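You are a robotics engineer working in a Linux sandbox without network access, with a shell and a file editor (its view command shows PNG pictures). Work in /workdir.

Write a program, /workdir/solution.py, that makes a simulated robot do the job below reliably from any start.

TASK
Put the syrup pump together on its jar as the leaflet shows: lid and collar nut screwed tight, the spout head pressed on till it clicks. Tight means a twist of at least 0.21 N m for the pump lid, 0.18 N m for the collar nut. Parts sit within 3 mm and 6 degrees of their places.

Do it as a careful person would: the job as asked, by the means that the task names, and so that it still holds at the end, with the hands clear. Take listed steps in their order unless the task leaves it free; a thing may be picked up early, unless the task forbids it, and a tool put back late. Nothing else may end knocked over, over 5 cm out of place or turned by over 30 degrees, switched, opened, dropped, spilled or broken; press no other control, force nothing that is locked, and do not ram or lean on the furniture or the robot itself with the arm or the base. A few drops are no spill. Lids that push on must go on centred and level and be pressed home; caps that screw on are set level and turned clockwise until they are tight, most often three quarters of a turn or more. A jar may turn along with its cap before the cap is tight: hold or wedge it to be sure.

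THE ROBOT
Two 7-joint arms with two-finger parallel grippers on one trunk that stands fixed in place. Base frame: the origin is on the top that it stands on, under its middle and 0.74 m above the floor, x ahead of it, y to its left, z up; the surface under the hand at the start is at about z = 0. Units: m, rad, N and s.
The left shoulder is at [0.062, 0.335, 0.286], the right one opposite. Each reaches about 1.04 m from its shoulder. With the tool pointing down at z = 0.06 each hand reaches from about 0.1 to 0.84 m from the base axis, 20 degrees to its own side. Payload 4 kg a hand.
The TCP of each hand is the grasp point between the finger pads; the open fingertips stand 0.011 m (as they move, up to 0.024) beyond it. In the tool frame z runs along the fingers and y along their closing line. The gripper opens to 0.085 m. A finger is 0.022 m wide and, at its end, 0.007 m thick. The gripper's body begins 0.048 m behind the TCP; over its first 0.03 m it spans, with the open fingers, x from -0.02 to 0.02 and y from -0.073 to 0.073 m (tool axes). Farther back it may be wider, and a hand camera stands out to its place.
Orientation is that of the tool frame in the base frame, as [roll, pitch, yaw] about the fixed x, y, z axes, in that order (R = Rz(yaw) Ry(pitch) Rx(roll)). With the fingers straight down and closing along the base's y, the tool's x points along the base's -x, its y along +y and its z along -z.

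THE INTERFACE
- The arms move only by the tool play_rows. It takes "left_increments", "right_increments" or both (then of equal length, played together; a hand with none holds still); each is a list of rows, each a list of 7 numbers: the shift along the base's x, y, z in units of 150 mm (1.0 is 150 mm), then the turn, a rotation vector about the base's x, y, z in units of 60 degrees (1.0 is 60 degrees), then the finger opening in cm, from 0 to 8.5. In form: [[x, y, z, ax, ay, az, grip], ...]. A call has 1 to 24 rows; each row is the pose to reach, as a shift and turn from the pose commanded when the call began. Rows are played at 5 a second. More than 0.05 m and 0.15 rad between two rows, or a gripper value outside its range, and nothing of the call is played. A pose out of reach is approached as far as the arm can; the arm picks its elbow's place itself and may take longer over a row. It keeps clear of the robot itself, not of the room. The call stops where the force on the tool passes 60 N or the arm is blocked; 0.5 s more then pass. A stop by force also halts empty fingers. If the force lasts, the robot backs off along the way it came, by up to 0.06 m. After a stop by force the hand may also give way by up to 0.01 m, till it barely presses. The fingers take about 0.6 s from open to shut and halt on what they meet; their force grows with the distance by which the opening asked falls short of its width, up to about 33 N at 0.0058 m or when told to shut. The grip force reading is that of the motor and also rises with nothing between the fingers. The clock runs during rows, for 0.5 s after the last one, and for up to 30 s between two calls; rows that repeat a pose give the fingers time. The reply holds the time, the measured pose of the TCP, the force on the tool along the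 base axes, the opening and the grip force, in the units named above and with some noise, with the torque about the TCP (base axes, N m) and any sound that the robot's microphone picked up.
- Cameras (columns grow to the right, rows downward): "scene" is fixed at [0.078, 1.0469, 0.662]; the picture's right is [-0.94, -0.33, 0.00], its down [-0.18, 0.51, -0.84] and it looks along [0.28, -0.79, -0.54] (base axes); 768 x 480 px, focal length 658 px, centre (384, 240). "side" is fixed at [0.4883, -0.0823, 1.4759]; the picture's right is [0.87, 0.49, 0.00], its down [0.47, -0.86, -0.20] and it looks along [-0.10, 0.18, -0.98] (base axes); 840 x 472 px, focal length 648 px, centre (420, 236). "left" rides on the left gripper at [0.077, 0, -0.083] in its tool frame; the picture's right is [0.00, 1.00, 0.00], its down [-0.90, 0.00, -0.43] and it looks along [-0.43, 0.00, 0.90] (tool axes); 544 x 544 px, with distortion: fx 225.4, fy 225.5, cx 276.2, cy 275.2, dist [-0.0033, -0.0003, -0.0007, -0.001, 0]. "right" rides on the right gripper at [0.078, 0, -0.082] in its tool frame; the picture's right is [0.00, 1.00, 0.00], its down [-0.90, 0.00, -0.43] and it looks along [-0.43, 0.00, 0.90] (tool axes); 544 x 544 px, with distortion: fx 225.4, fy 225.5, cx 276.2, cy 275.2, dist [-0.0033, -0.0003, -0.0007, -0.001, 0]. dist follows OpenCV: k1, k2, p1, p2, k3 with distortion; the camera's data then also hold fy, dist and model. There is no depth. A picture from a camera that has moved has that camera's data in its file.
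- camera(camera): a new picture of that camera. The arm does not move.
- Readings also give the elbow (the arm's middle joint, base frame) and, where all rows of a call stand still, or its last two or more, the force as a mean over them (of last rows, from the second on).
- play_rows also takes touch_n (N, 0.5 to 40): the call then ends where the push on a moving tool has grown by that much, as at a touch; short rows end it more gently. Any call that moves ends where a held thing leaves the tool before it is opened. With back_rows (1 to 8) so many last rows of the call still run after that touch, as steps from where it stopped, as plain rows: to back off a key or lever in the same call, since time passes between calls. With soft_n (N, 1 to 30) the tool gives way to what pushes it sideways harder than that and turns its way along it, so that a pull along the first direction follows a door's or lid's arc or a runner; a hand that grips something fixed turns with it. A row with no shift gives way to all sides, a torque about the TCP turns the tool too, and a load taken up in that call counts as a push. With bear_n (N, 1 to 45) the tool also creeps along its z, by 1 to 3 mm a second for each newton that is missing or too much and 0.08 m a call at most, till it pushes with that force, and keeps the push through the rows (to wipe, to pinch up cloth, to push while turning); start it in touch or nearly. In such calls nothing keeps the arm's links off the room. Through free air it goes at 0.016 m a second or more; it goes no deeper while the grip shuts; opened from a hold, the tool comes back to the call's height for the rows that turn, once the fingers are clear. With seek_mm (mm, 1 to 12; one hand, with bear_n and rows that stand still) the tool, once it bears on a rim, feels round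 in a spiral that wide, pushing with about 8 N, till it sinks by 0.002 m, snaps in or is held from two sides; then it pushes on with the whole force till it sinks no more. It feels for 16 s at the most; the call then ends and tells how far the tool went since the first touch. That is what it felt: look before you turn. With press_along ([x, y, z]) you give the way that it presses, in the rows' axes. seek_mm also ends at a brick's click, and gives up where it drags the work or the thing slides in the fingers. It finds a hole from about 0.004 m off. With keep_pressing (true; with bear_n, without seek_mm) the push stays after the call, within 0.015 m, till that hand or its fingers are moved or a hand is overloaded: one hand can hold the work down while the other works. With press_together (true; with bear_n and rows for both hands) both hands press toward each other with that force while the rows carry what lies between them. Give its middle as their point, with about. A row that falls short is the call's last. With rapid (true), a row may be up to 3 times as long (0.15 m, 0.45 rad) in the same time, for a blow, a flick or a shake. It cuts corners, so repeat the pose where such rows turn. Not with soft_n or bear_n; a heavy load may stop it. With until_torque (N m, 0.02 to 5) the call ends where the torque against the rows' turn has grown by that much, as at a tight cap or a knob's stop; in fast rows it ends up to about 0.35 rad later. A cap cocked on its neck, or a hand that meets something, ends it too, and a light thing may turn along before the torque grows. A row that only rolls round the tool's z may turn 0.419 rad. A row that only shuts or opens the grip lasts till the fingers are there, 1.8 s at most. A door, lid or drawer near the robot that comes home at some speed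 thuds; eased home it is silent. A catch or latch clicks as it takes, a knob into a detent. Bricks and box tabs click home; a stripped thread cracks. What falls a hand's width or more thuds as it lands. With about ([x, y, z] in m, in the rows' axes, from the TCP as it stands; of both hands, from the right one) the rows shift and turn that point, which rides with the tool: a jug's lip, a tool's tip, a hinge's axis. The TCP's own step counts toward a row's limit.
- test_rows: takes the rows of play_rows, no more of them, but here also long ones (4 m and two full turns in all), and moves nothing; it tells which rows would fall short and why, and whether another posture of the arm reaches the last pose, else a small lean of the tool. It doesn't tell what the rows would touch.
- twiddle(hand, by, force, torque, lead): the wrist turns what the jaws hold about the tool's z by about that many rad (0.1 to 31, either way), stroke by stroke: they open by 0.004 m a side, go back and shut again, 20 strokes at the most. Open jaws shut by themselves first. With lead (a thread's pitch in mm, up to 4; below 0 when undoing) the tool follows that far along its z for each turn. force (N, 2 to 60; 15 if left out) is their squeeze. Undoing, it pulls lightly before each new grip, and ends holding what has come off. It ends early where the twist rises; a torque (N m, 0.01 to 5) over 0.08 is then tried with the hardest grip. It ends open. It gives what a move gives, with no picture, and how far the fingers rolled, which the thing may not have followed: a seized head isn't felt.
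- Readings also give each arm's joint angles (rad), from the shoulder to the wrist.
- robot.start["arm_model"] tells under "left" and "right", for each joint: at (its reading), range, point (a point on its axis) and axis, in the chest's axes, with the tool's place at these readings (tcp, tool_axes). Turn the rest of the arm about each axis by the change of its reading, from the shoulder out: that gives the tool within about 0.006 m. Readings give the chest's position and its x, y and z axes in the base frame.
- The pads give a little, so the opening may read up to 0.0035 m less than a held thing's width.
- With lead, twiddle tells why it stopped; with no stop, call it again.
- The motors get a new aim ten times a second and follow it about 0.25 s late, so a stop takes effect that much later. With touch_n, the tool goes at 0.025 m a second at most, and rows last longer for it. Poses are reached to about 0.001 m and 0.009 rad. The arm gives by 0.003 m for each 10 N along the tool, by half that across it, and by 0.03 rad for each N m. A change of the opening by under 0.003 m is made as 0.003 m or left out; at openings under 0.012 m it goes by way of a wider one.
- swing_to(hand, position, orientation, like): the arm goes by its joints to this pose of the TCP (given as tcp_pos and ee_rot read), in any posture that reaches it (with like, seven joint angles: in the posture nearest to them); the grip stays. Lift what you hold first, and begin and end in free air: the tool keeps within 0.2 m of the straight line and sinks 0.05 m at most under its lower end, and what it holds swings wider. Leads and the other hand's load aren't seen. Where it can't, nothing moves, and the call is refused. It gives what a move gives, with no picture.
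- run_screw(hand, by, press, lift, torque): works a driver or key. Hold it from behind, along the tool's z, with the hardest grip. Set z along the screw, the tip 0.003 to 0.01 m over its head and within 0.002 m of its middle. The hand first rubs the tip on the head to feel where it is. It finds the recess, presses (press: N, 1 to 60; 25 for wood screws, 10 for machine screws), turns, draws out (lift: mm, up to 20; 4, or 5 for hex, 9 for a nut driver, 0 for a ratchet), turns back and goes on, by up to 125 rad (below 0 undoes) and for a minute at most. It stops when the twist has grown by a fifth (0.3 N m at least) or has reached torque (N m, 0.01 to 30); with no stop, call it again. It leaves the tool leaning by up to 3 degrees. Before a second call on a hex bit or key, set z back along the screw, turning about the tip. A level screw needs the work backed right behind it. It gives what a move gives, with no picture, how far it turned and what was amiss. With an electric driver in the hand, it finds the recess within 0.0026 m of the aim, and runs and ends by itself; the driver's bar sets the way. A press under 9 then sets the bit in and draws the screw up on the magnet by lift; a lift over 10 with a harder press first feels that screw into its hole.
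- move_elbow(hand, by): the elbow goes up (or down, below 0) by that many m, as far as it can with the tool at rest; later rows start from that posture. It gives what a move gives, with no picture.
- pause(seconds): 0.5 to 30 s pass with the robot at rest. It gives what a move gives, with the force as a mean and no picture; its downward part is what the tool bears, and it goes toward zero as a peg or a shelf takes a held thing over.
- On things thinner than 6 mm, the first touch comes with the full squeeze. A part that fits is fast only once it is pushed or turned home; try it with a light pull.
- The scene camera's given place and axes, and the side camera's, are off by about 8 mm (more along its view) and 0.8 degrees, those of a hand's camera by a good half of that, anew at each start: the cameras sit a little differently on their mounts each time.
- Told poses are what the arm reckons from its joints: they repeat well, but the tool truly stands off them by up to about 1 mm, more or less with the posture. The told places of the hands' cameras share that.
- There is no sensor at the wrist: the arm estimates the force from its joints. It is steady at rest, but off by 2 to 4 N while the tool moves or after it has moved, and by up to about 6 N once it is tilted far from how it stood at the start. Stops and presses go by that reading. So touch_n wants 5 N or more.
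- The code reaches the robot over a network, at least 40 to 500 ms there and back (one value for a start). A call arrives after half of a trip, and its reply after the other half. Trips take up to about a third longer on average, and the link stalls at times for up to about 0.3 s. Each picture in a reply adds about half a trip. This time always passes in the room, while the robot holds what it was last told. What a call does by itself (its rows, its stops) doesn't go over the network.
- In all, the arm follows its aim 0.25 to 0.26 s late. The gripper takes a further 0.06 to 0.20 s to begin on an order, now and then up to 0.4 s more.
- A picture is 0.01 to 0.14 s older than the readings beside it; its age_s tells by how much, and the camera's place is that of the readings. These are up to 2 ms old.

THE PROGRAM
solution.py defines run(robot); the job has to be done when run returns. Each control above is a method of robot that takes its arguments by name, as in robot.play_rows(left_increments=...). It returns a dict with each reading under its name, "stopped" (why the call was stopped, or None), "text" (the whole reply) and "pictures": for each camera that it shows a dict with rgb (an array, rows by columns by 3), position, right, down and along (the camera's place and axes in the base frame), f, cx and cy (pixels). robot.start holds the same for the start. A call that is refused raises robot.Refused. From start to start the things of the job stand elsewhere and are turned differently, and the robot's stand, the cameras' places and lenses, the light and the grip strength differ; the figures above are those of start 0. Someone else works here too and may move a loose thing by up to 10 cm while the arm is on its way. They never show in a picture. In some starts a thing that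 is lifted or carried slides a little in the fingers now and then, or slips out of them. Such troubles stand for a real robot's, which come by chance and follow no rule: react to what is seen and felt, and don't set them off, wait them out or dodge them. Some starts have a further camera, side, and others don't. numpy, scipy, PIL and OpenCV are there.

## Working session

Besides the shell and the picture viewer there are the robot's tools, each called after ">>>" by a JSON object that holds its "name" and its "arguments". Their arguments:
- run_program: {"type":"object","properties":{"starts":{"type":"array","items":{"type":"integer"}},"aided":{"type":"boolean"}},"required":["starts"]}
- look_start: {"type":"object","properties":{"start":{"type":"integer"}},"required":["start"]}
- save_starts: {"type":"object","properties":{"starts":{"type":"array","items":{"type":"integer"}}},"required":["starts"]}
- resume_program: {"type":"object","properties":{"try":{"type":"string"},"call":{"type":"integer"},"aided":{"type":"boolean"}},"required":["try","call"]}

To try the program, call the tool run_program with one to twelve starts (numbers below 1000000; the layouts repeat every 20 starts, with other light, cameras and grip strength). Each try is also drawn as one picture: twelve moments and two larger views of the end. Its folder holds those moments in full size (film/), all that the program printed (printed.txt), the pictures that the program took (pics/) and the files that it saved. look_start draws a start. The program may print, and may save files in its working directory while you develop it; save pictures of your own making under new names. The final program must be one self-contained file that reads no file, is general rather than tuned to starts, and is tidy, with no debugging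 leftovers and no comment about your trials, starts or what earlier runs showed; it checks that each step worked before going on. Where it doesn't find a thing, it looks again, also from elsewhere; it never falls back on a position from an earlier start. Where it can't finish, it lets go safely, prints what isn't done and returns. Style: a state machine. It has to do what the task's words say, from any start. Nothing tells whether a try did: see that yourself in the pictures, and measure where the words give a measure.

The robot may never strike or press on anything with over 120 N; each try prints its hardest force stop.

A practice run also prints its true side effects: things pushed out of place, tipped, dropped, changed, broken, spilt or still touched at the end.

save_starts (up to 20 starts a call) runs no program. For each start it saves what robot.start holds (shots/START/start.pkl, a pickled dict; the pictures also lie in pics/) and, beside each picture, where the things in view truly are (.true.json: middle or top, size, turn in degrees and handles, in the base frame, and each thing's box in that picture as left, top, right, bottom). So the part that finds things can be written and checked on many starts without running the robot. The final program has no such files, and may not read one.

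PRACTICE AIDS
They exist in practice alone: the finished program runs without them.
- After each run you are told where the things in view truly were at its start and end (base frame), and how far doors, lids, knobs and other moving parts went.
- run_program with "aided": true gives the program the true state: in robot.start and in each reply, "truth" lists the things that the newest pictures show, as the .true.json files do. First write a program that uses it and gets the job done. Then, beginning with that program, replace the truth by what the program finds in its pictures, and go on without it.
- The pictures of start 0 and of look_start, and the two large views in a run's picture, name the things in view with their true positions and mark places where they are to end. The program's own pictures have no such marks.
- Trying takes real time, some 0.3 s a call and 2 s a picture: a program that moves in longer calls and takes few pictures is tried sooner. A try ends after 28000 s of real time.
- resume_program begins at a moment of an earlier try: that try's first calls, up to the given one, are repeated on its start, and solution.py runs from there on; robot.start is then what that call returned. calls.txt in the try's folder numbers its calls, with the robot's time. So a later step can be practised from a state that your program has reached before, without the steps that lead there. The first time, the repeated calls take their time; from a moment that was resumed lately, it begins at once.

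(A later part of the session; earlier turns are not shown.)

```bash
cd /workdir && cat src/20_parts.py; cat dev/presets.py; cat dev/resume.py; cat dev/log.sh; cat dev/ed.py
```

```text
# ----------------------------------------------------------------------------
# The things of the job. A thing's frame has its origin in the middle of its foot, z up as it is built in.
# Dimensions in this table are in mm and degrees.
# ----------------------------------------------------------------------------

class Thing:
    """Something to find and keep clear of.

    Its first shape is its main body, which has the colour and is twice size wide.
    rests are the ways in which it can lie, as roll and pitch, the most upright first;
    leans are the pitches at which it may lean on something.
    clarity is the share of its edges and colour that a picture can show: polished steel shows little.
    """

    def __init__(self, name, colour, size, shapes, rests=((0, 0),), leans=(), solids=(), clarity=0.72):
        self.name, self.colour, self.size, self.shapes, self.clarity = name, colour, size / 1000, shapes, clarity
        self.rests = [turn(y=pitch * DEGREE) @ turn(x=roll * DEGREE) for roll, pitch in rests]
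        self.leans = [turn(y=pitch * DEGREE) for pitch in leans]
        self.solids = solids or [solid for shape in shapes for solid in shape.solids]
        self.hulls = [hull for shape in shapes for hull in shape.hulls]
        self.corners, self.cloud = np.vstack(self.hulls), np.vstack([shape.skin for shape in shapes])
        coloured = [shapes[0], *[shape for shape in shapes[1:] if isinstance(shape, Wire)]]
        self.skin = np.vstack([shape.skin for shape in coloured])
        self.body = np.vstack([hull for shape in coloured for hull in shape.hulls])
        self.round = all(isinstance(shape, (Lathe, Globe)) for shape in shapes)
        self.spins = self.round or len(shapes) == 1
        self.centre = shapes[0].skin.mean(axis=0) * (UP if self.spins else 1)
        self.height, self.reach = self.corners[:, 2].max(), length(self.corners - self.centre).max()

    def resting(self, attitude, spot):
        """The pose in which it rests in that attitude, with its centre over the spot."""
        return pose_of(spot - transform(attitude, self.centre) * (1, 1, 0) - UP * self.lowest(attitude)) @ attitude

    def levelled(self, pose):
        """The pose turned about its centre into the nearest of the ways in which it can lie."""
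        up, ups = pose[2, :3], np.array([rest[2, :3] for rest in self.rests])
        if self.spins:
            ups[:, :2] = np.outer(length(ups[:, :2]), unit(up[:2] + 1e-9))
        nearest_up = ups[np.argmax(ups @ up)]
        rotation = unit(np.cross(nearest_up, up)) * np.arccos(min(1, nearest_up @ up))
        return pose @ pose_of(self.centre) @ turn(*rotation) @ pose_of(-self.centre)

    def stays(self, pose):
        """Whether it keeps that attitude on the top when let go."""
        return length(gap(pose, self.levelled(pose))[1]) < 0.01

    def lowest(self, pose):
        return transform(pose, self.corners)[:, 2].min()


class Grip:
    """A place to pinch: so wide, at that height on the z of a frame in the part, and so far aside from it."""

    def __init__(self, width, height, aside=0, frame=np.eye(4)):
        self.width, self.aside, self.frame = width / 1000, aside / 1000, frame @ shift(z=height / 1000)


class Part(Thing):
    """A part of the pump.

    grips are the places to pinch it on its axis, the best first; odd_grips serve only to turn it over.
    From a lean of topple it still drops back onto its foot. The heights of its foot over the top are:
    release, the highest at which to let go; landing, where it comes to rest; seat, when it is home.
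    turns is how often it goes round on its thread from landing to seat, and askew how crooked it may sit there.
    """

    def __init__(self, *looks, grips, release, seat, landing=None, turns=0, odd_grips=(), topple=20, askew=4, **more):
        super().__init__(*looks, **more)
        self.grips, self.odd_grips = [Grip(*grip) for grip in grips], [Grip(*grip) for grip in odd_grips]
        self.release, self.seat, self.landing = release / 1000, seat / 1000, (landing or seat) / 1000
        self.thread, self.topple, self.askew = 2 * np.pi * turns, topple * DEGREE, askew * DEGREE

    def sits_true(self, place, height):
        """Whether a pose in the jar's frame is its place, with the foot at that height or a little under it."""
        wanted, ends = shift(z=np.clip(place[2, 3], height - 0.002, height)), np.outer((0, self.height), UP)
        return (length(transform(place, ends) - transform(wanted, ends)).min() < 0.003
                and lean_of(place) < self.askew and (self.spins or abs(yaw_of(place)) < 2 * DEGREE))


def spring_course():
    turns = np.linspace(0, 9, 217)
    return heading(2 * np.pi * turns) * 9.2 + UP * np.interp(turns, (0, 1, 8, 9), (1.1, 2.4, 42.6, 43.9))[:, None]


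def peg(x, radius, top, bore=0):
    return Lathe([(radius, 8), (radius, top), (bore, top), (bore, 8)], shift(x / 1000))


def on_sheet(x, up):
    """A point of the leaflet's sloping sheet, which faces -y."""
    return x, up * np.cos(60 * DEGREE) - 96, up * np.sin(60 * DEGREE) + 1


JAR = Thing("syrup jar", "grey", 54,
            [Lathe([(0, 0), (65, 0), (66, 12), (54, 18), (54, 115), (52.5, 115), (52.5, 8), (0, 8)])], clarity=0.62)
RACK = Thing("drain rack", "green", 35,
             [*[Panel([(-110, -35, z), (110, -35, z), (110, 35, z), (-110, 35, z)]) for z in (8, 0)],
              peg(85, 12, 54, 6), peg(25, 15, 20, 11.5), peg(-30, 7, 22), peg(-85, 9, 20, 5)])
RACK_SOCKET = shift(0.025, 0, 0.008)
LEAFLET = Thing("leaflet", "white", 100,
                [Panel([on_sheet(-210, 0), on_sheet(210, 0), on_sheet(210, 305), on_sheet(-210, 305)]),
                 Lines([(on_sheet(x, 9), on_sheet(x, 272)) for x in (-101.5, 0, 101.5)]
                       + [(on_sheet(-203, up), on_sheet(203, up)) for up in (96.5, 184.5, 272)])], clarity=0.5)
LEAFLET.solids.append(Box(np.eye(4), (-0.21, 0.045, 0), (0.21, 0.1, 0.24)))

LID = Part("pump lid", "grey", 58,
           [Lathe([(57, 0), (58, 13.3), (25.8, 13.3), (25.8, 27.3), (18.1, 27.3), (18.1, 43.3),
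                   (15.2, 43.3), (15.2, 11), (55, 11), (55, 0)])],
           rests=[(0, 0), (0, 143), (0, 180)], leans=(12, 30, 55, 80, 115), clarity=0.82,
           grips=[(51.6, 21), (36.2, 36)],
           odd_grips=[(2.5, height, aside) for height in (4, 0) for aside in (56.2, -56.2)],
           topple=60, release=112, landing=111, seat=105, turns=1.5, askew=1.3)
LID.solids[:1] = Cylinder(np.eye(4), 0.0575, 0, 0.011, bore=0.055), Cylinder(np.eye(4), 0.058, 0.011, 0.0133)
BARREL = Part("pump barrel", "white", 15,
              [Lathe([(5, 0), (5, 53.3), (14.1, 63.7), (14.1, 130.3), (18.1, 130.3), (18.1, 139),
                      (12.2, 139), (11, 136), (11, 68), (3, 68), (3, 0)])],
              rests=[(0, 86.6), (0, 180)], leans=(81,),
              grips=[(28.2, 112), (28.2, 96), (28.2, 80)], release=72, seat=18)
BALL = Part("valve ball", "grey", 6, [Globe(7)], clarity=0.52, grips=[(14, 7)], release=163, seat=84)
SPRING = Part("pump spring", "grey", 10, [Wire(spring_course(), 0.9)], solids=[Cylinder(np.eye(4), 0.0101, 0, 0.045)],
              rests=[(0, 0), (0, 90)], leans=(50, 70), clarity=0.56,
              grips=[(20.2, 36), (20.2, 26)], release=146, seat=86)
PLUNGER = Part("pump plunger", "black", 9,
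               [Lathe([(0, 0), (10.3, 0), (10.3, 15.5), (0, 15.5)]),
                Lathe([(5, 15.5), (5, 89), (3.4, 92.3), (0, 92.3), (0, 15.5)])],
               rests=[(0, 0), (0, 94)], leans=(30, 65), clarity=0.37,
               grips=[(10, 78), (10, 60)], release=135, seat=131)
BUSH = Part("guide bush", "blue", 15,
            [Lathe([(9.4, 0), (10.3, 1.5), (10.3, 8.1), (16.9, 8.1), (16.9, 11.3), (8.9, 11.3), (8.9, 25),
                    (5.4, 25.3), (5.4, 1.5), (6.6, 0)])],
            rests=[(0, 0), (0, 51), (0, 120), (0, 180)],
            grips=[(17.8, 19), (33.8, 9.7), (20.6, 1.5)], release=151, seat=149)
NUT = Part("collar nut", "black", 25,
           [Lathe([(25.3, 0), (25.3, 27.3), (9.9, 27.3), (9.9, 23.4), (20.5, 23.4), (20.5, 0)])],
           rests=[(0, 0), (0, 90), (0, 180)], leans=(25,), grips=[(50.6, 22), (50.6, 12), (50.6, 25.5)],
           release=147, landing=145.2, seat=136.3, turns=3)
RING = Part("portion ring", "yellow", 12, [Lathe([(11.8, 0), (11.8, 16.2), (5.4, 16.2), (5.4, 1.5), (6.6, 0)])],
            rests=[(0, 0), (0, 90), (0, 180)], grips=[(23.6, 8)], release=200, seat=174)
SPOUT = Part("spout head", "red", 19,
             [Lathe([(16.5, 0), (18.9, 2.2), (18.9, 21.8), (16, 26.3), (0, 26.3), (0, 13), (5, 13), (5, 2), (7, 0)]),
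              Wire([(19, 0, 17.2), (71, 0, 16.8), (78.6, 0, 8)], 4.9)],
             rests=[(0, 0), (90, 10), (-90, 10), (180, 0)], grips=[(37.8, 15)],
             odd_grips=[(9.8, along, 0, shift(z=0.017) @ turn(y=np.pi / 2)) for along in (36, 48)],
             topple=30, release=221, landing=219, seat=211, askew=3)

STEPS = [LID, BARREL, BALL, SPRING, PLUNGER, BUSH, NUT, RING, SPOUT]
DRIVEN, IN_BORE = (LID, NUT, SPOUT), (BALL, SPRING)
THINGS = [JAR, LEAFLET, LID, RACK, NUT, BARREL, SPOUT, BUSH, RING, PLUNGER, SPRING, BALL]


class World:
    """Where things are thought to be. stacked holds the parts on the jar, each with its pose on it."""

    FAR = 0.14

    def __init__(self, arms):
        self.poses, self.stacked = {}, {}
        self.posts = [Cylinder(pose_of(arm.base), 0.05, 0, 0.30) for arm in arms] + [
            Cylinder(np.eye(4), 0.055, 0, 0.1), Box(np.eye(4), (-0.1, -0.04, 0.07), (0.085, 0.04, 0.115)),
            Cylinder(shift(z=0.1) @ turn(y=-15 * DEGREE), 0.03, 0, 1.0)]
        self.top = None
        self.walls = [(np.array([1, 0, 0]), 0.6), (np.array([0, -1, 0]), 0.45)]

    def put(self, thing, pose):
        self.poses[thing] = pose
        if thing is JAR:
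            self.poses.update({part: pose @ place for part, place in self.stacked.items()})

    def take(self, thing):
        self.poses.pop(thing, None)
        self.stacked.pop(thing, None)

    def stack(self, part, place):
        self.stacked[part] = place
        self.put(JAR, self.poses[JAR])

    def next_part(self):
        """The first part that is not on the jar, or None."""
        return next((part for part in STEPS if part not in self.stacked), None)

    def pump(self):
        """The jar with the turned parts that show on it, as one thing."""
        shapes = [Lathe(shape.outline, place) for part, place in self.stacked.items()
                  for shape in part.shapes if isinstance(shape, Lathe)]
        return Thing(JAR.name, JAR.colour, 1000 * JAR.size, JAR.shapes + shapes, clarity=JAR.clarity)

    def others(self, thing):
        """The things that may stand in front of it, with their poses."""
        own = [thing, *self.stacked] if thing is JAR else [thing]
        return [(other, pose) for other, pose in self.poses.items() if other not in own]

    def place_wall(self):
        """The room's wall runs along that long edge of the top which the leaflet stands nearer to."""
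        across = np.eye(3)[np.argmin(self.top[1] - self.top[0])]
        normal = across * np.sign((self.poses[LEAFLET][:2, 3] - self.top.mean(axis=0)) @ across[:2])
        self.walls = [(normal, (self.top @ normal[:2]).max() - 0.01)]

    def from_edge(self, point):
        """How far a point is inside the edge of the top."""
        return min(*(point[:2] - self.top[0]), *(self.top[1] - point[:2]))

    def has_room_for(self, thing, pose):
        """Whether the thing can be there: on the top, and for a part not inside anything else."""
        if self.from_edge(transform(pose, thing.cloud).mean(axis=0)) < 0:
            return False
        inside = [solid.distance(transform(inverse(place) @ pose, thing.cloud)) < -0.003
                  for other, place in self.others(thing) for solid in other.solids]
        return thing not in STEPS or np.mean(np.any(inside, axis=0)) < 0.08

    def distance(self, points, skip=(), top=True):
        """How far each point is from the nearest thing, up to FAR."""
        flat = points.reshape(-1, 3)
        room = np.min([*[post.distance(flat) for post in self.posts],
                       *[limit - flat @ normal for normal, limit in self.walls]], axis=0)
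        room = np.minimum(room, np.minimum(flat[:, 2], self.FAR) if top else self.FAR)
        for thing, pose in self.poses.items():
            near = np.flatnonzero(length(flat - transform(pose, thing.centre)) < thing.reach + np.maximum(room, 0))
            if thing not in skip and len(near):
                local = transform(inverse(pose), flat[near])
                room[near] = np.min([room[near], *[solid.distance(local) for solid in thing.solids]], axis=0)
        return room.reshape(points.shape[:-1])
PRESETS = {338: (3, 4), 1109: (8, 10)}


# ---- practice: go on from a moment of an earlier try
class Shim:
    def __init__(s, robot):
        s.robot, s.Refused = robot, robot.Refused
        s.start = dict(robot.start); s.start.setdefault('arm_model', ARM_MODEL)
        row = [[0, 0, 0, 0, 0, 0, 8.5]] * 3
        s.start.update(robot.play_rows(left_increments=row, right_increments=row))
        s.start['pictures'] = {n: robot.camera(camera=n)['pictures'][n] for n in ('left', 'right')}
    def __getattr__(s, name): return getattr(s.robot, name)
def run(robot):
    done, stop = PRESETS[min(PRESETS, key=lambda t: abs(t - robot.start['clock']))]
    job = dev_job(Shim(robot))
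    for part in STEPS[:done]:
        job.done.append(part); job.driven.add(part); job.world.stacked[part] = shift(z=part.seat)
    if stop > 9: job.driven.add(SPOUT); job.world.stacked[SPOUT] = shift(z=SPOUT.seat)
    choose = job.choose
    def limited(): return job.finish if len(job.done) >= stop else choose()
    limited.__name__ = 'choose'; job.choose = limited
    try: job.run()
    except Exception: print(traceback.format_exc()[-1500:])
    finally: job.spy.save()
#!/bin/bash
# usage: dev/log.sh run from to  (call numbers)
awk -v a=$2 -v b=$3 '/^#[0-9]/{n=substr($1,2)+0} n>=a && n<=b' /workdir/runs/$1/out.txt | grep -v "^       [a-z]" | sed 's/; the commanded pose.*//; s/the force on the tool changed by as much as was asked/TOUCH/; s/np.float64//g' | cut -c1-${4:-190}
def sub(path, old, new):
    path='/workdir/'+path; s=open(path).read(); assert s.count(old)==1, (path, old[:60], s.count(old)); open(path,'w').write(s.replace(old,new))
def block(path, start, end, new):
    path='/workdir/'+path; s=open(path).read(); a=s.index(start); b=s.index(end,a) if end else len(s); open(path,'w').write(s[:a]+new+s[b:])
```

```bash
cd /workdir && cat dev/vis.py dev/t_yaw.py dev/wrap.py; ls dev runs | head -150
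```

```text
"""Offline helpers: exec the sources, load logged pictures, draw overlays."""
import glob, pickle, sys, os, time
for _f in sorted(glob.glob(os.environ.get('SRC','/workdir/src')+'/*.py')): exec(compile(open(_f).read(), _f, 'exec'))
exec(open('/workdir/dev/common.py').read())
sys.path.insert(0, '/workdir/dev')
from show import pics, sheet, label
np.set_printoptions(precision=2, suppress=True, linewidth=170)
RUNS = sorted(os.path.basename(d) for d in glob.glob('/workdir/runs/009_*') + glob.glob('/workdir/runs/010_*'))
def tool_of(p):
    l, c = p['last'], p['cam']
    return pose_of(l[c + '_tcp_pos'], Rotation.from_euler('xyz', l[c + '_ee_rot']).as_matrix())
def crop(view, centre, half, size=400, marks=(), text=''):
    k = size / (2 * half); c = np.array(centre, float)
    M = np.array([[k, 0, size / 2 - k * c[0]], [0, k, size / 2 - k * c[1]]])
    im = cv2.warpAffine(view.rgb, M, (size, size), flags=cv2.INTER_CUBIC)
    for px, col in marks:
        for q in px: cv2.circle(im, tuple(np.rint((np.clip(k * (q - c) + size / 2, -999, 9999)) * 16).astype(int).tolist()), 14, col, -1, cv2.LINE_AA, 4)
    return label(im, text)
def overlay(view, shapes, pose, size=400, text='', pad=1.25, screens=()):
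    P, px, n = view.edges(shapes, pose, screens)
    h = view.project(transform(pose, np.vstack([x for s in shapes for x in s.hulls]))); lo, hi = np.clip(h.min(0), 0, 544), np.clip(h.max(0), 0, 544)
    return crop(view, (lo + hi) / 2, max(8, pad * (hi - lo).max() / 2), size, [(px, (0, 255, 255))], text)
MOUNT = pickle.load(open('/workdir/dev/mount.pkl', 'rb')); _TOLD = {}
def load(run):
    P = pics(run); st = pickle.load(open(f'/workdir/runs/{run}/log.pkl', 'rb'))[0]['reply']
    for c in ('left', 'right'):
        _TOLD[run, c] = inverse(tool_of(dict(last=st, cam=c))) @ camera_pose(st['pictures'][c])
        if (run, c) not in MOUNT:
            MOUNT[run, c] = find_mount([st['pictures'][c]] + [p['pic'] for p in P if p['cam'] == c and p['last'][c + '_gripper_width'] > 0.084][:4], _TOLD[run, c])[0]
            pickle.dump(MOUNT, open('/workdir/dev/mount.pkl', 'wb'))
    for i, p in enumerate(P):
        p['run'], p['i'] = run, i; p['tool'] = camera_pose(p['pic']) @ inverse(_TOLD[run, p['cam']]); p['w'] = p['last'][p['cam'] + '_gripper_width']
        p['T'] = {t['name']: t for t in p['truth'] or []}
    return P
def view_of(p):
    v = View(p['pic'], p['tool'] @ MOUNT[p['run'], p['cam']]); v.tool = p['tool']; v.rgb = p['pic']['rgb']
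    v.block(v.free, [transform(p['tool'], h) for h in gripper_hulls(p['w'])]); return v
def true_pose(p, name):
    T = truth_pose(p['T'][name])
    if name == 'pump barrel' and T[2, 2] < 0: T = T @ shift(z=0.139) @ turn(x=np.pi)
    return T
_WOOD = {}
def full_view(p, P):
    v = view_of(p); k = p['run'], p['cam']
    if k not in _WOOD: _WOOD[k] = wood_shade([view_of(q) for q in P if q['cam'] == p['cam'] and (q['tag'].startswith('survey') or q['tag'] == '')])
    v.wood = _WOOD[k]; return v
def error(thing, T, U):
    d = (transform(T, thing.centre) - transform(U, thing.centre)) * 1000
    a = np.arccos(np.clip(T[:3, 2] @ U[:3, 2], -1, 1)) / DEGREE if thing.round or thing is SPRING else length(gap(T, U)[1]) / DEGREE
    return np.r_[d, a]

class FakeRig:
    def __init__(s, run):
        st = pickle.load(open(f'/workdir/runs/{run}/log.pkl', 'rb'))[0]['reply']
        s.robot = type('R', (), dict(start=st))(); s.arms = [Arm(n, st) for n in ('left', 'right')]
    def picture(s, arm): return s.p['pic']
    def other(s, arm): return s.arms[arm is s.arms[0]]
def eyes_for(run):
    P = load(run); rig = FakeRig(run); world = World(rig.arms); eyes = Eyes(rig, world)
    for a in rig.arms: eyes.mounts[a] = MOUNT[run, a.name]
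    def shot(p):
        for a in rig.arms: a.read(p['last'])
        rig.p = p; arm = rig.arms[p['cam'] == 'right']; return arm, eyes.shoot(arm)
    def look(p):
        arm, sh = shot(p); v = eyes.develop(arm, [sh])[0]; v.rgb = p['pic']['rgb']; return v
    for a in rig.arms: eyes.develop(a, [shot(p)[1] for p in P if p['cam'] == a.name and (p['tag'].startswith('survey') or p['tag'] == '')][:4])
    return P, eyes, look

def set_world(W, p):
    w = p['world']; W.poses = {PARTS[n]: T.copy() for n, T in w['poses'].items()}; W.stacked = {PARTS[n]: T for n, T in w['stacked'].items()}; W.top = w['top']
    if LEAFLET in W.poses and W.top is not None: W.place_wall()
def groups(P, prefix):
    out = []
    for p in P:
        if p['tag'].startswith(prefix):
            if out and out[-1][-1]['i'] == p['i'] - 1: out[-1].append(p)
            else: out.append([p])
    return out
exec(open('/workdir/dev/vis.py').read())
runs = sorted(os.path.basename(d) for d in glob.glob('/workdir/runs/02[679]_*'))
for run in runs[int(sys.argv[1])::2]:
    P, eyes, look = eyes_for(run); W = eyes.world
    for g in groups(P, 'check spout'):
        views = []; t = [p['T']['spout head'] for p in g if 'spout head' in p['T']][-1]
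        for p in g[:3]:
            set_world(W, p); views.append(look(p))
        W.put(JAR, eyes.refind(JAR, views)[1]); sc, place = eyes.find_on_pump(SPOUT, SPOUT.seat, views); pose = W.poses[JAR] @ place
        e = lambda T: round(wrap(yaw_of(T) - t['yaw'] * DEGREE) / DEGREE, 1)
        singles = [fit(SPOUT.shapes, pose, [v], freedom(0.002 * LEVEL, [0.06 * UP]), None, W.others(SPOUT), (6, 4, 3, 2, 2)) for v in views]
        print(run, 'joint', e(pose), 'singles', [(float(e(T)), round(float(m), 2)) for T, m in singles], 'lean %.1f true %d' % (lean_of(pose) / DEGREE, t['tilt']))

# ---- development wrapper
import builtins, traceback
np.set_printoptions(precision=1, suppress=True, linewidth=200)
STATES = 'survey search read_label choose approach grip lift set_down align insert press release screw check check_bore recover finish'.split()
MAX_SETBACKS = 5
def dev_job(robot):
    out = open('out.txt', 'w'); G = globals(); real_print = builtins.print
    def note(*a): real_print(*a, file=out, flush=True)
    def both(*a):
        note(*a)
        if not str(a[0]).startswith('   #'): real_print(*a)
    G['print'] = both; G['note'] = note
    spy = Spy(robot); job = Job(spy); job.spy = spy
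    def truth(name):
        for t in spy.log[-1]['reply'].get('truth', []):
            if t['name'] == name: return truth_pose(t)
    def err(thing, T):
        U = truth(thing.name)
        if U is None or T is None: return 'no truth'
        a = np.arccos(np.clip(abs(T[:3, 2] @ U[:3, 2]) if thing is BARREL else T[:3, 2] @ U[:3, 2], -1, 1)) if thing.round or thing is SPRING else length(gap(T, U)[1])
        c = UP * 0.0695 if thing is BARREL else thing.centre
        return f'err {(transform(T, c) - transform(U, c)) * 1000} {a / DEGREE * (thing is not BALL):.1f}deg'
    job.err = err; job.truth = truth
    E = job.eyes
    def patch(obj, name, after):
        f = obj[name] if isinstance(obj, dict) else getattr(obj, name)
        def g(*a, **k):
            r = f(*a, **k); after(r, *a, **k); return r
        obj.__setitem__(name, g) if isinstance(obj, dict) else setattr(obj, name, g)
    patch(E, 'refind', lambda r, th, *a, **k: spy.tag.startswith(('survey', 'search')) or note(f'      refind {th.name} {r[0]:.2f} {err(th, r[1])}'))
    patch(E, 'find_on_pump', lambda r, p, h, v: note(f'      on pump {p.name} {r[0]:.2f} off {(r[1][:3, 3] - UP * h) * 1000} lean {lean_of(r[1]) / DEGREE:.1f} yaw {yaw_of(r[1]) / DEGREE:.1f} {err(p, job.world.poses[JAR] @ r[1])}'))
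    patch(G, 'fit_held', lambda r, p, v, i: note(f'      held {p.name} change {(transform(r, p.centre) - transform(i, p.centre)) * 1000} {length(gap(r, i)[1]) / DEGREE:.1f}deg {err(p, v.tool @ r)}'))
    patch(E, 'is_there', lambda r, th, *a: r or note(f'      NOT THERE {th.name}'))
    patch(E, 'lies_otherwise', lambda r, p, v: r and note(f'      LIES OTHERWISE {p.name} {err(p, job.world.poses[p])}'))
    patch(G, 'bore_contrast', lambda r, *a: note(f'      bore {r:.2f}'))
    def after_label(r, v, j):
        U = truth(JAR.name); note(f'      label {r if r is None else round(r / DEGREE + 90)} true {U is not None and round(yaw_of(U) / DEGREE)}')
    patch(G, 'label_bearing', after_label)
    def after_update(r, *a, **k):
        T = {}
        for e in spy.log[-60:]:
            if e['tag'] == spy.tag: T.update({t['name']: t for t in e['reply'].get('truth', [])})
        spy.log.append(dict(n=spy.n, call='note', tag=spy.tag, args={}, reply=dict(truth=list(T.values()))))
        note('      top', (job.world.top.ravel() * 100).round(), 'walls', job.world.walls)
        for th in THINGS: note('      ', th.name, job.world.poses[th][:3, 3] * 1000 if th in job.world.poses else 'MISSING', err(th, job.world.poses.get(th)))
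    patch(E, 'update', after_update)
    def after_shoot(r, arm):
        spy.log[-1]['world'] = dict(poses={t.name: T for t, T in job.world.poses.items()}, stacked={t.name: T for t, T in job.world.stacked.items()}, inside=job.inside, top=job.world.top)
    patch(E, 'shoot', after_shoot)
    patch(job, 'twist', lambda r, *a: note(f'      twist {a[0]:.2f} -> {r} total {job.turned[job.plan.part]:.2f}', spy.st(job.plan.arm)))
    patch(job, 'lower', lambda r, *a: note('      lower', spy.st(job.plan.arm), f'foot {1000 * job.foot_height():.1f}', err(job.plan.part, job.plan.arm.pose @ job.inside)))
    def wrapped(name, f):
        def g():
            if spy.last['clock'] > 1500: raise RuntimeError('dev time limit')
            spy.tag = f'{name} {job.part.name}'; t0 = time.process_time(); note(f'#{spy.n} t={spy.last["clock"]:.0f} {spy.tag}')
            r = f(); p = job.plan
            if name == 'choose' and p: note(f'      plan {p.arm.name} {p.part.name} cost {p.cost:.2f} tilt {180 - lean_of(p.hold.pose) / DEGREE:.0f} to lean {-1 if p.target is None else lean_of(p.target) / DEGREE:.0f} w {p.hold.width:.4f} final {p.final} cpu {time.process_time() - t0:.1f}')
            if name in ('grip', 'press'): note('      ', spy.st(p.arm))
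            return r
        g.__name__ = name; return g
    for name in STATES: setattr(job, name, wrapped(name, getattr(job, name)))
    return job
def run(robot):
    job = dev_job(robot)
    try: job.run()
    except Exception: print(traceback.format_exc()[-1500:])
    finally: job.spy.save()
dev:
askew.py
cand.pkl
cand0.pkl
cand1.pkl
cand2.pkl
common.py
drop.py
ed.py
exp1.py
exp2.py
exp3.py
geo.py
geofit.py
grip.pkl
gripfit.py
held.pkl
held0.pkl
held1.pkl
joint.py
joint2.pkl
kin0.py
lib0.py
log.sh
mock.py
mount.pkl
old_parts.py
plain.py
plain_pics.py
presets.py
rank0.pkl
rank1.pkl
replay.py
resume.py
resume_data.py
show.py
t_131.py
t_150.py
t_150b.py
t_150c.py
t_151.py
t_152.py
t_att.py
t_cand.py
t_cand2.py
t_cand3.py
t_carry.py
t_close.py
t_confirm.py
t_false.py
t_first.py
t_flip.py
t_hand.py
t_held.py
t_held2.py
t_ik.py
t_ik2.py
t_ik3.py
t_label.py
t_lay.py
t_leaf.py
t_lid.py
t_lidlean.py
t_miss.py
t_miss2.py
t_miss3.py
t_mock.py
t_mover.py
t_near.py
t_onpump.py
t_onpump2.py
t_over.py
t_rank.py
t_rank2.py
t_rank3.py
t_sights.py
t_slide.py
t_slips.py
t_sp2.py
t_spout.py
t_spout2.py
t_sum.py
t_surv_clear.py
t_survey.py
t_survey2.py
t_there.py
t_tight.py
t_tip.py
t_why.py
t_yaw.py
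vis.py
wrap.py

runs:
002_start0
003_start9
004_start9
005_start9
006_start1
006_start12
006_start16
006_start5
007_start12
007_start16
007_start8
007_start9
008_start8
009_start20
009_start34
009_start39
010_start41
010_start42
010_start43
010_start44
010_start45
010_start47
010_start49
010_start50
010_start51
010_start56
011_start60
011_start63
012_start60
012_start63
012_start64
013_start61
013_start62
013_start63
013_start64
013_start65
013_start66
013_start67
013_start68
013_start69
013_start70
013_start71
013_start72
014_start73
014_start74
014_start75
014_start76
014_start77
014_start78
014_start79
014_start80
014_start81
014_start82
014_start83
014_start91
015_start84
```

```bash
cd /workdir && cat src/10_geometry.py src/50_vision.py
```

```text
import warnings
from collections import Counter, namedtuple
from contextlib import suppress
from functools import partial
from itertools import chain, islice

import cv2
import numpy as np
from scipy import ndimage
from scipy.spatial.transform import Rotation

warnings.filterwarnings("ignore", "Gimbal lock")

# ----------------------------------------------------------------------------
# Geometry: a pose is a 4 x 4 matrix; lengths are in metres, angles in radians
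# ----------------------------------------------------------------------------

UP = np.array([0.0, 0.0, 1.0])
DEGREE = np.pi / 180
inverse = np.linalg.inv


class Setback(Exception):
    """A step did not work out; the state machine takes a fresh look and tries again."""


def score_of(item):
    """The score or cost that leads a tuple."""
    return item[0]


def length(v):
    return np.linalg.norm(v, axis=-1)


def unit(v):
    v = np.asarray(v, float)
    return v / np.maximum(length(v), 1e-12)[..., None]


def wrap(angle):
    return (angle + np.pi) % (2 * np.pi) - np.pi


def heading(angle):
    return np.stack([np.cos(angle), np.sin(angle), np.zeros_like(angle, float)], axis=-1)


def pose_of(position=(0, 0, 0), axes=np.eye(3)):
    pose = np.eye(4)
    pose[:3, :3], pose[:3, 3] = axes, position
    return pose


def shift(x=0.0, y=0.0, z=0.0):
    return pose_of((x, y, z))


def turn(x=0.0, y=0.0, z=0.0):
    return pose_of(axes=Rotation.from_rotvec((x, y, z)).as_matrix())


def pose_along(position, axis):
    """A pose whose z is the given axis and whose y is level."""
    z = unit(axis)
    y = unit(np.cross(UP, z)) if abs(z[2]) < 0.999999 else np.array([0.0, 1.0, 0.0])
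    return pose_of(position, np.column_stack([np.cross(y, z), y, z]))


def yaw_of(pose):
    return np.arctan2(pose[1, 0], pose[0, 0])


def lean_of(pose):
    return np.arccos(np.clip(pose[2, 2], -1, 1))


def transform(pose, points):
    return np.asarray(points) @ pose[:3, :3].T + pose[:3, 3]


def transform_all(poses, points):
    """The points as each pose of a stack places them."""
    return points @ np.swapaxes(poses[:, :3, :3], 1, 2) + poses[:, None, :3, 3]


def gap(start, end):
    """The shift and the rotation vector that lead from one pose (or stack of poses) to another."""
    rotation = end[..., :3, :3] @ np.swapaxes(start[..., :3, :3], -1, -2)
    return end[..., :3, 3] - start[..., :3, 3], Rotation.from_matrix(rotation).as_rotvec()


def moved(pose, offset, rotation=(0, 0, 0)):
    return pose_of(pose[:3, 3] + offset, Rotation.from_rotvec(rotation).as_matrix() @ pose[:3, :3])


def between(start, end, count):
    """Evenly spaced poses after start, up to and with end."""
    offset, rotation = gap(start, end)
    share = np.arange(1, count + 1)[:, None] / count
    poses = np.tile(np.eye(4), (count, 1, 1))
    poses[:, :3, 3] = start[:3, 3] + share * offset
    poses[:, :3, :3] = Rotation.from_rotvec(share * rotation).as_matrix() @ start[:3, :3]
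    return poses


POINT_DOWN = turn(y=np.pi)


def pointing_down(position, yaw):
    return pose_of(position) @ turn(z=yaw) @ POINT_DOWN


class Cylinder:
    """A cylinder, solid unless it has a bore, that stands on the origin of a pose, along its z."""

    def __init__(self, pose, radius, low, high, bore=-np.inf):
        self.pose, self.into = pose, inverse(pose)
        self.radius, self.low, self.high, self.bore = radius, low, high, bore

    def hull(self):
        around = self.radius * heading(np.arange(16) * np.pi / 8)
        return transform(self.pose, np.vstack([around + UP * self.low, around + UP * self.high]))

    def distance(self, points):
        local = transform(self.into, points)
        radius = np.hypot(local[..., 0], local[..., 1])
        radial = np.maximum(radius - self.radius, self.bore - radius)
        axial = np.maximum(self.low - local[..., 2], local[..., 2] - self.high)
        outside = np.hypot(np.maximum(radial, 0), np.maximum(axial, 0))
        return outside + np.minimum(np.maximum(radial, axial), 0)


class Box:
    """A solid box between two corners, in the axes of a pose."""

    def __init__(self, pose, low, high):
        self.pose, self.into, self.low, self.high = pose, inverse(pose), np.array(low), np.array(high)

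    def hull(self):
        return transform(self.pose, np.where(list(np.ndindex(2, 2, 2)), self.high, self.low))

    def distance(self, points):
        local = transform(self.into, points)
        beyond = np.maximum(self.low - local, local - self.high)
        return length(np.maximum(beyond, 0)) + np.minimum(beyond.max(axis=-1), 0)


# ----------------------------------------------------------------------------
# Vision: pictures of the hand cameras, and fitting the shapes' edges to them
# ----------------------------------------------------------------------------

SAMPLE_PIXELS, NEAR = 2.5, 0.01

# Each colour as ranges of blue against red, of green and of lightness, all counted from the wood of the top.
COLOURS = {"grey": [(0.1, 0.8), (-0.23, 0.14), (-9, 9)], "white": [(0.1, 0.8), (-0.23, 0.14), (-0.35, 9)],
           "black": [(-0.2, 0.8), (-0.23, 0.14), (-9, -0.3)], "blue": [(0.65, 9), (-0.4, 0.1), (-9, 9)],
           "green": [(0.2, 1.2), (0.17, 9), (-9, 9)], "yellow": [(-9, -0.1), (0.08, 9), (-9, 9)],
           "red": [(-9, -0.1), (-9, -0.17), (-9, 9)], "wood": [(-0.35, 0.28), (-0.2, 0.2), (-9, 9)]}

# Straight edges on one side of the open gripper, in the tool frame (mm); they show where the camera sits.
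GRIPPER_EDGES = np.array([
    [(-11.15, 42.83, 4.72), (-11.11, 42.78, -24.91)], [(6.44, 41.85, 8.24), (-4.94, 42.76, 10.28)],
    [(10.73, 47.81, 7.09), (10.69, 42.67, 6.99)], [(7.03, 56.0, -8.29), (7.12, 56.0, -21.68)],
    [(16.9, 29.47, -50.05), (16.95, 20.81, -60.17)], [(17.2, 37.85, -58.52), (17.28, 28.26, -69.77)],
    [(9.99, 14.89, -49.3), (10.13, 8.21, -49.37)], [(9.98, 6.66, -49.63), (10.05, 0.97, -51.19)],
    [(12.64, 73.04, -44.02), (12.74, 71.23, -57.38)], [(-12.07, 61.77, -44.81), (-12.01, 59.25, -63.78)],
    [(6.89, 66.18, -33.71), (6.99, 61.11, -31.96)]])


def gripper_hulls(opening):
    """Convex bodies, in the tool frame, that cover the gripper as its own camera sees it."""
    half, tip = 500 * opening, 1000 * tip_depth(opening)
    pad = [(11, y, z) for y in (half, half + 7) for z in (tip - 3, tip - 38)] + [(7, half, tip), (7, half + 7, tip)]
    finger = [(7, y, z) for y in (half + 3, half + 14) for z in (tip - 6, tip - 50)]
    links = [(17, half + 1, tip - 43), (17, half + 9, tip - 39), (13, half + 27, tip - 45), (13, half + 32, tip - 50),
             (13, 72, -90), (17, 6.5, -77), (-17, 6.5, -77)]
    palm = [(10, 0, -49), (10, 17, -49), (18, 22, -60), (30, 30, -85), (30, 0, -85)]
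    return [np.vstack([body, np.multiply(body, (-1, 1, 1))]) * (1, side, 1) / 1000
            for body in (pad, finger, links, palm) for side in (1, -1)]


def camera_pose(picture):
    axes = np.column_stack([picture[axis] for axis in ("right", "down", "along")])
    return pose_of(picture["position"], Rotation.from_matrix(axes).as_matrix())


class View:
    """A picture with its camera's pose and lens. free tells for each pixel how far off the robot gets in the way."""

    def __init__(self, picture, pose):
        self.pose, self.eye = pose, pose[:3, 3]
        self.focal = np.array([picture["f"], picture.get("fy", picture["f"])])
        self.centre = np.array([picture["cx"], picture["cy"]])
        self.distortion = picture.get("dist", [0] * 5)
        self.tones = cv2.GaussianBlur(np.asarray(picture["rgb"], np.float32), (0, 0), 0.6)
        self.free = np.pad(np.full(np.subtract(self.tones.shape[:2], 6), np.inf, np.float32), 3)
        self.wood, self.maps = np.zeros(3), {}

    def shades(self):
        """For each pixel how blue against red, how green and how light it is."""
        return np.log(self.tones + 8) @ np.array([(-1, -0.5, 1 / 3), (0, 1, 1 / 3), (1, -0.5, 1 / 3)], np.float32)

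    def tint(self, colour):
        """For each pixel how far it has that colour, from 0 to 1."""
        if colour not in self.maps:
            low, high = np.transpose(COLOURS[colour])
            shades = self.shades() - self.wood
            within = np.clip(np.minimum(shades - low, high - shades) / (0.18, 0.1, 0.35), 0, 1)
            self.maps[colour] = within.prod(axis=2).astype(np.float32)
        return self.maps[colour]

    def grain(self, blur):
        """For each pixel the way that edges run there, as a vector of twice their angle; faint ones keep it short."""
        if blur not in self.maps:
            across, down = (cv2.Scharr(self.tones, cv2.CV_32F, *order, scale=1 / 32) for order in ((1, 0), (0, 1)))
            tensor = np.stack([across ** 2 - down ** 2, 2 * across * down, across ** 2 + down ** 2], axis=2).sum(axis=3)
            tensor = cv2.GaussianBlur(tensor, (0, 0), blur)
            self.maps[blur] = (tensor[..., :2] / (tensor[..., 2:] + 80 / blur)).astype(np.float16)
        return self.maps[blur]

    def block(self, free, hulls):
        """Shorten the free distances where the convex bodies show; what is behind the camera is cut off them."""
        layer = np.full_like(free, np.inf)
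        for distance, hull in sorted(((length(hull - self.eye).min(), hull) for hull in hulls), key=score_of)[::-1]:
            depth = (hull - self.eye) @ self.pose[:3, 2] - NEAR
            front = depth > 0
            if front.any():
                share = depth[front, None] / (depth[front, None] - depth[~front])
                cuts = hull[front, None] + share[..., None] * (hull[~front] - hull[front, None])
                pixels = self.project(np.vstack([hull[front], cuts.reshape(-1, 3)]))
                corners = cv2.convexHull(np.clip(pixels, -3e4, 3e4).round().astype(np.int32))
                cv2.fillConvexPoly(layer, corners, float(distance))
                cv2.polylines(layer, [corners], True, float(distance), 2)
        return np.minimum(free, layer, out=free)

    def project(self, points):
        local = (points - self.eye) @ self.pose[:3, :3]
        x, y = np.moveaxis(local[..., :2] / np.maximum(local[..., 2:], 0.003), -1, 0)
        k1, k2, p1, p2, k3 = self.distortion
        r2 = x * x + y * y
        near = r2 < 5
        swell = 1 + near * (r2 * (k1 + r2 * (k2 + r2 * k3)) + 2 * p1 * y + 2 * p2 * x)
        return np.stack([x * swell + near * p2 * r2, y * swell + near * p1 * r2], axis=-1) * self.focal + self.centre

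    def edges(self, shapes, pose, screens=()):
        """The shapes' edge points in sight: in the room, in the picture, and their normals in the picture."""
        eye = transform(inverse(pose), self.eye)
        spacing = SAMPLE_PIXELS * length(eye - shapes[0].skin.mean(axis=0)) / self.focal[0]
        points, tangents = joined([shape.edges(eye, spacing) for shape in shapes])
        for shape in shapes:
            seen = ~shape.hides(points, eye)
            points, tangents = points[seen], tangents[seen]
        points, tangents = transform(pose, points), tangents @ pose[:3, :3].T
        pixels = self.project(points)
        along = unit(self.project(points + 1e-4 * tangents) - pixels)
        seen = self.sees(points, screens)
        return points[seen], pixels[seen], along[seen, ::-1] * (1, -1)

    def sees(self, points, screens=()):
        """Which points are in the picture and hidden neither by the robot nor by the screens: (thing, pose) pairs."""
        rays, distances = unit(points - self.eye), length(points - self.eye)
        seen = (look_up(self.free, self.project(points)) > distances) & (rays @ self.pose[:3, 2] * distances > NEAR)
        for thing, pose in screens:
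            passing = length(np.cross(rays, transform(pose, thing.centre) - self.eye))
            near = np.flatnonzero(seen & (passing < thing.reach))
            for shape in thing.shapes if len(near) else ():
                seen[near] &= ~shape.hides(transform(inverse(pose), points[near]), transform(inverse(pose), self.eye))
        return seen

    def nearest_edges(self, pixels, normals, reach):
        """How far along each normal the picture has its likeliest edge, and how much that edge counts."""
        offsets = np.arange(-2 * reach - 2, 2 * reach + 3) / 2
        across = np.array([-1, 0, 1])[:, None, None] * normals[:, ::-1] * (1, -1)
        spots = ((pixels + across)[:, :, None] + offsets[:, None] * normals[:, None]).astype(np.float32)
        strips = cv2.remap(self.tones, spots.reshape(-1, len(offsets), 2), None, cv2.INTER_CUBIC)
        strips = strips.reshape(3, len(pixels), -1, 3)
        profile = strips.mean(axis=0)
        slope = length(profile[:, 2:] - profile[:, :-2])
        askew = length(strips[2] - strips[0])[:, 2:-2] / 2
        before, here, after = slope[:, :-2], slope[:, 1:-1], slope[:, 2:]
        worth = (here >= before) * (here > after) * here ** 2 / (here ** 2 + (2 * askew) ** 2 + 10 ** 2)
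        best = np.arange(len(pixels)), np.argmax(worth * np.sqrt(here) * np.exp(-(offsets[2:-2] / reach) ** 2), axis=1)
        peak = (after - before)[best] / np.maximum(2 * here - before - after, 1e-6)[best] / 4
        return offsets[2:-2][best[1]] + np.clip(peak, -0.25, 0.25), worth[best]

    def sensitivity(self, points, normals):
        """Pixels that edge points move along their normals for each metre along the base axes."""
        moves = self.project(points + 1e-5 * np.eye(3)[:, None]) - self.project(points)
        return np.sum(moves * normals, axis=2).T / 1e-5


def look_up(image, pixels):
    columns, rows = np.moveaxis(np.clip(np.rint(pixels), 0, np.subtract(image.shape[1::-1], 1)).astype(int), -1, 0)
    return image[rows, columns]


def freedom(shifts=(), turns=()):
    """The ways in which a fit may change a pose, each as long as it is likely: rows of shift and rotation vector."""
    return np.array([[*item, 0, 0, 0] for item in shifts] + [[0, 0, 0, *item] for item in turns])


def fit(shapes, pose, views, ways, pivot=None, screens=(), reaches=(4, 3, 2, 2)):
    """Move the shapes till their edges lie on the pictures'; gives the pose and the share of edges that match."""
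    pivot = transform(pose, shapes[0].skin.mean(axis=0)) if pivot is None else pivot
    amounts, now, match = np.zeros(len(ways)), pose, 0.0
    for reach in reaches:
        pieces = []
        for view in views:
            points, pixels, normals = view.edges(shapes, now, screens)
            if len(points):
                pull = view.sensitivity(points, normals)
                slopes = np.hstack([pull, np.cross(points - pivot, pull)]) @ ways.T
                pieces.append((slopes, *view.nearest_edges(pixels, normals, reach)))
        if not pieces:
            return pose, 0.0
        slopes, offsets, worth = joined(pieces)
        step = np.zeros(len(ways))
        for tolerance in reach * np.array([0.6, 0.4, 0.3, 0.25, 0.25]):
            weights = worth / (1 + ((offsets - slopes @ step) / tolerance) ** 2) ** 2
            weighed = slopes.T * weights
            step = np.linalg.solve(weighed @ slopes + np.eye(len(ways)), weighed @ offsets - amounts)
        amounts += step
        offset, rotation = np.split(amounts @ ways, 2)
        now = pose_of(pivot + offset) @ turn(*rotation) @ pose_of(-pivot) @ pose
        match = np.sum(worth * np.exp(-((offsets - slopes @ step) / 0.8) ** 2)) / (len(worth) + 10)
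    return now, match


def find_mount(pictures, told):
    """Where the camera truly sits on the tool, from pictures of the open gripper; and how well they match."""
    views = [View(picture, told) for picture in pictures]
    shapes = [Lines(np.vstack([GRIPPER_EDGES, GRIPPER_EDGES * (1, -1, 1)]))]
    ways, pivot = freedom(0.005 * np.eye(3), 0.008 * np.eye(3)), told[:3, 3]
    guesses = [fit(shapes, pose_of(0.007 * np.subtract(offset, 1)), views[:2], ways, pivot, reaches=(20, 14, 9, 5, 3))
               for offset in np.ndindex(3, 3, 3)]
    pose, match = fit(shapes, max(guesses, key=lambda item: item[1])[0], views, ways, pivot, reaches=(3, 2, 2))
    return inverse(pose) @ told, match
```

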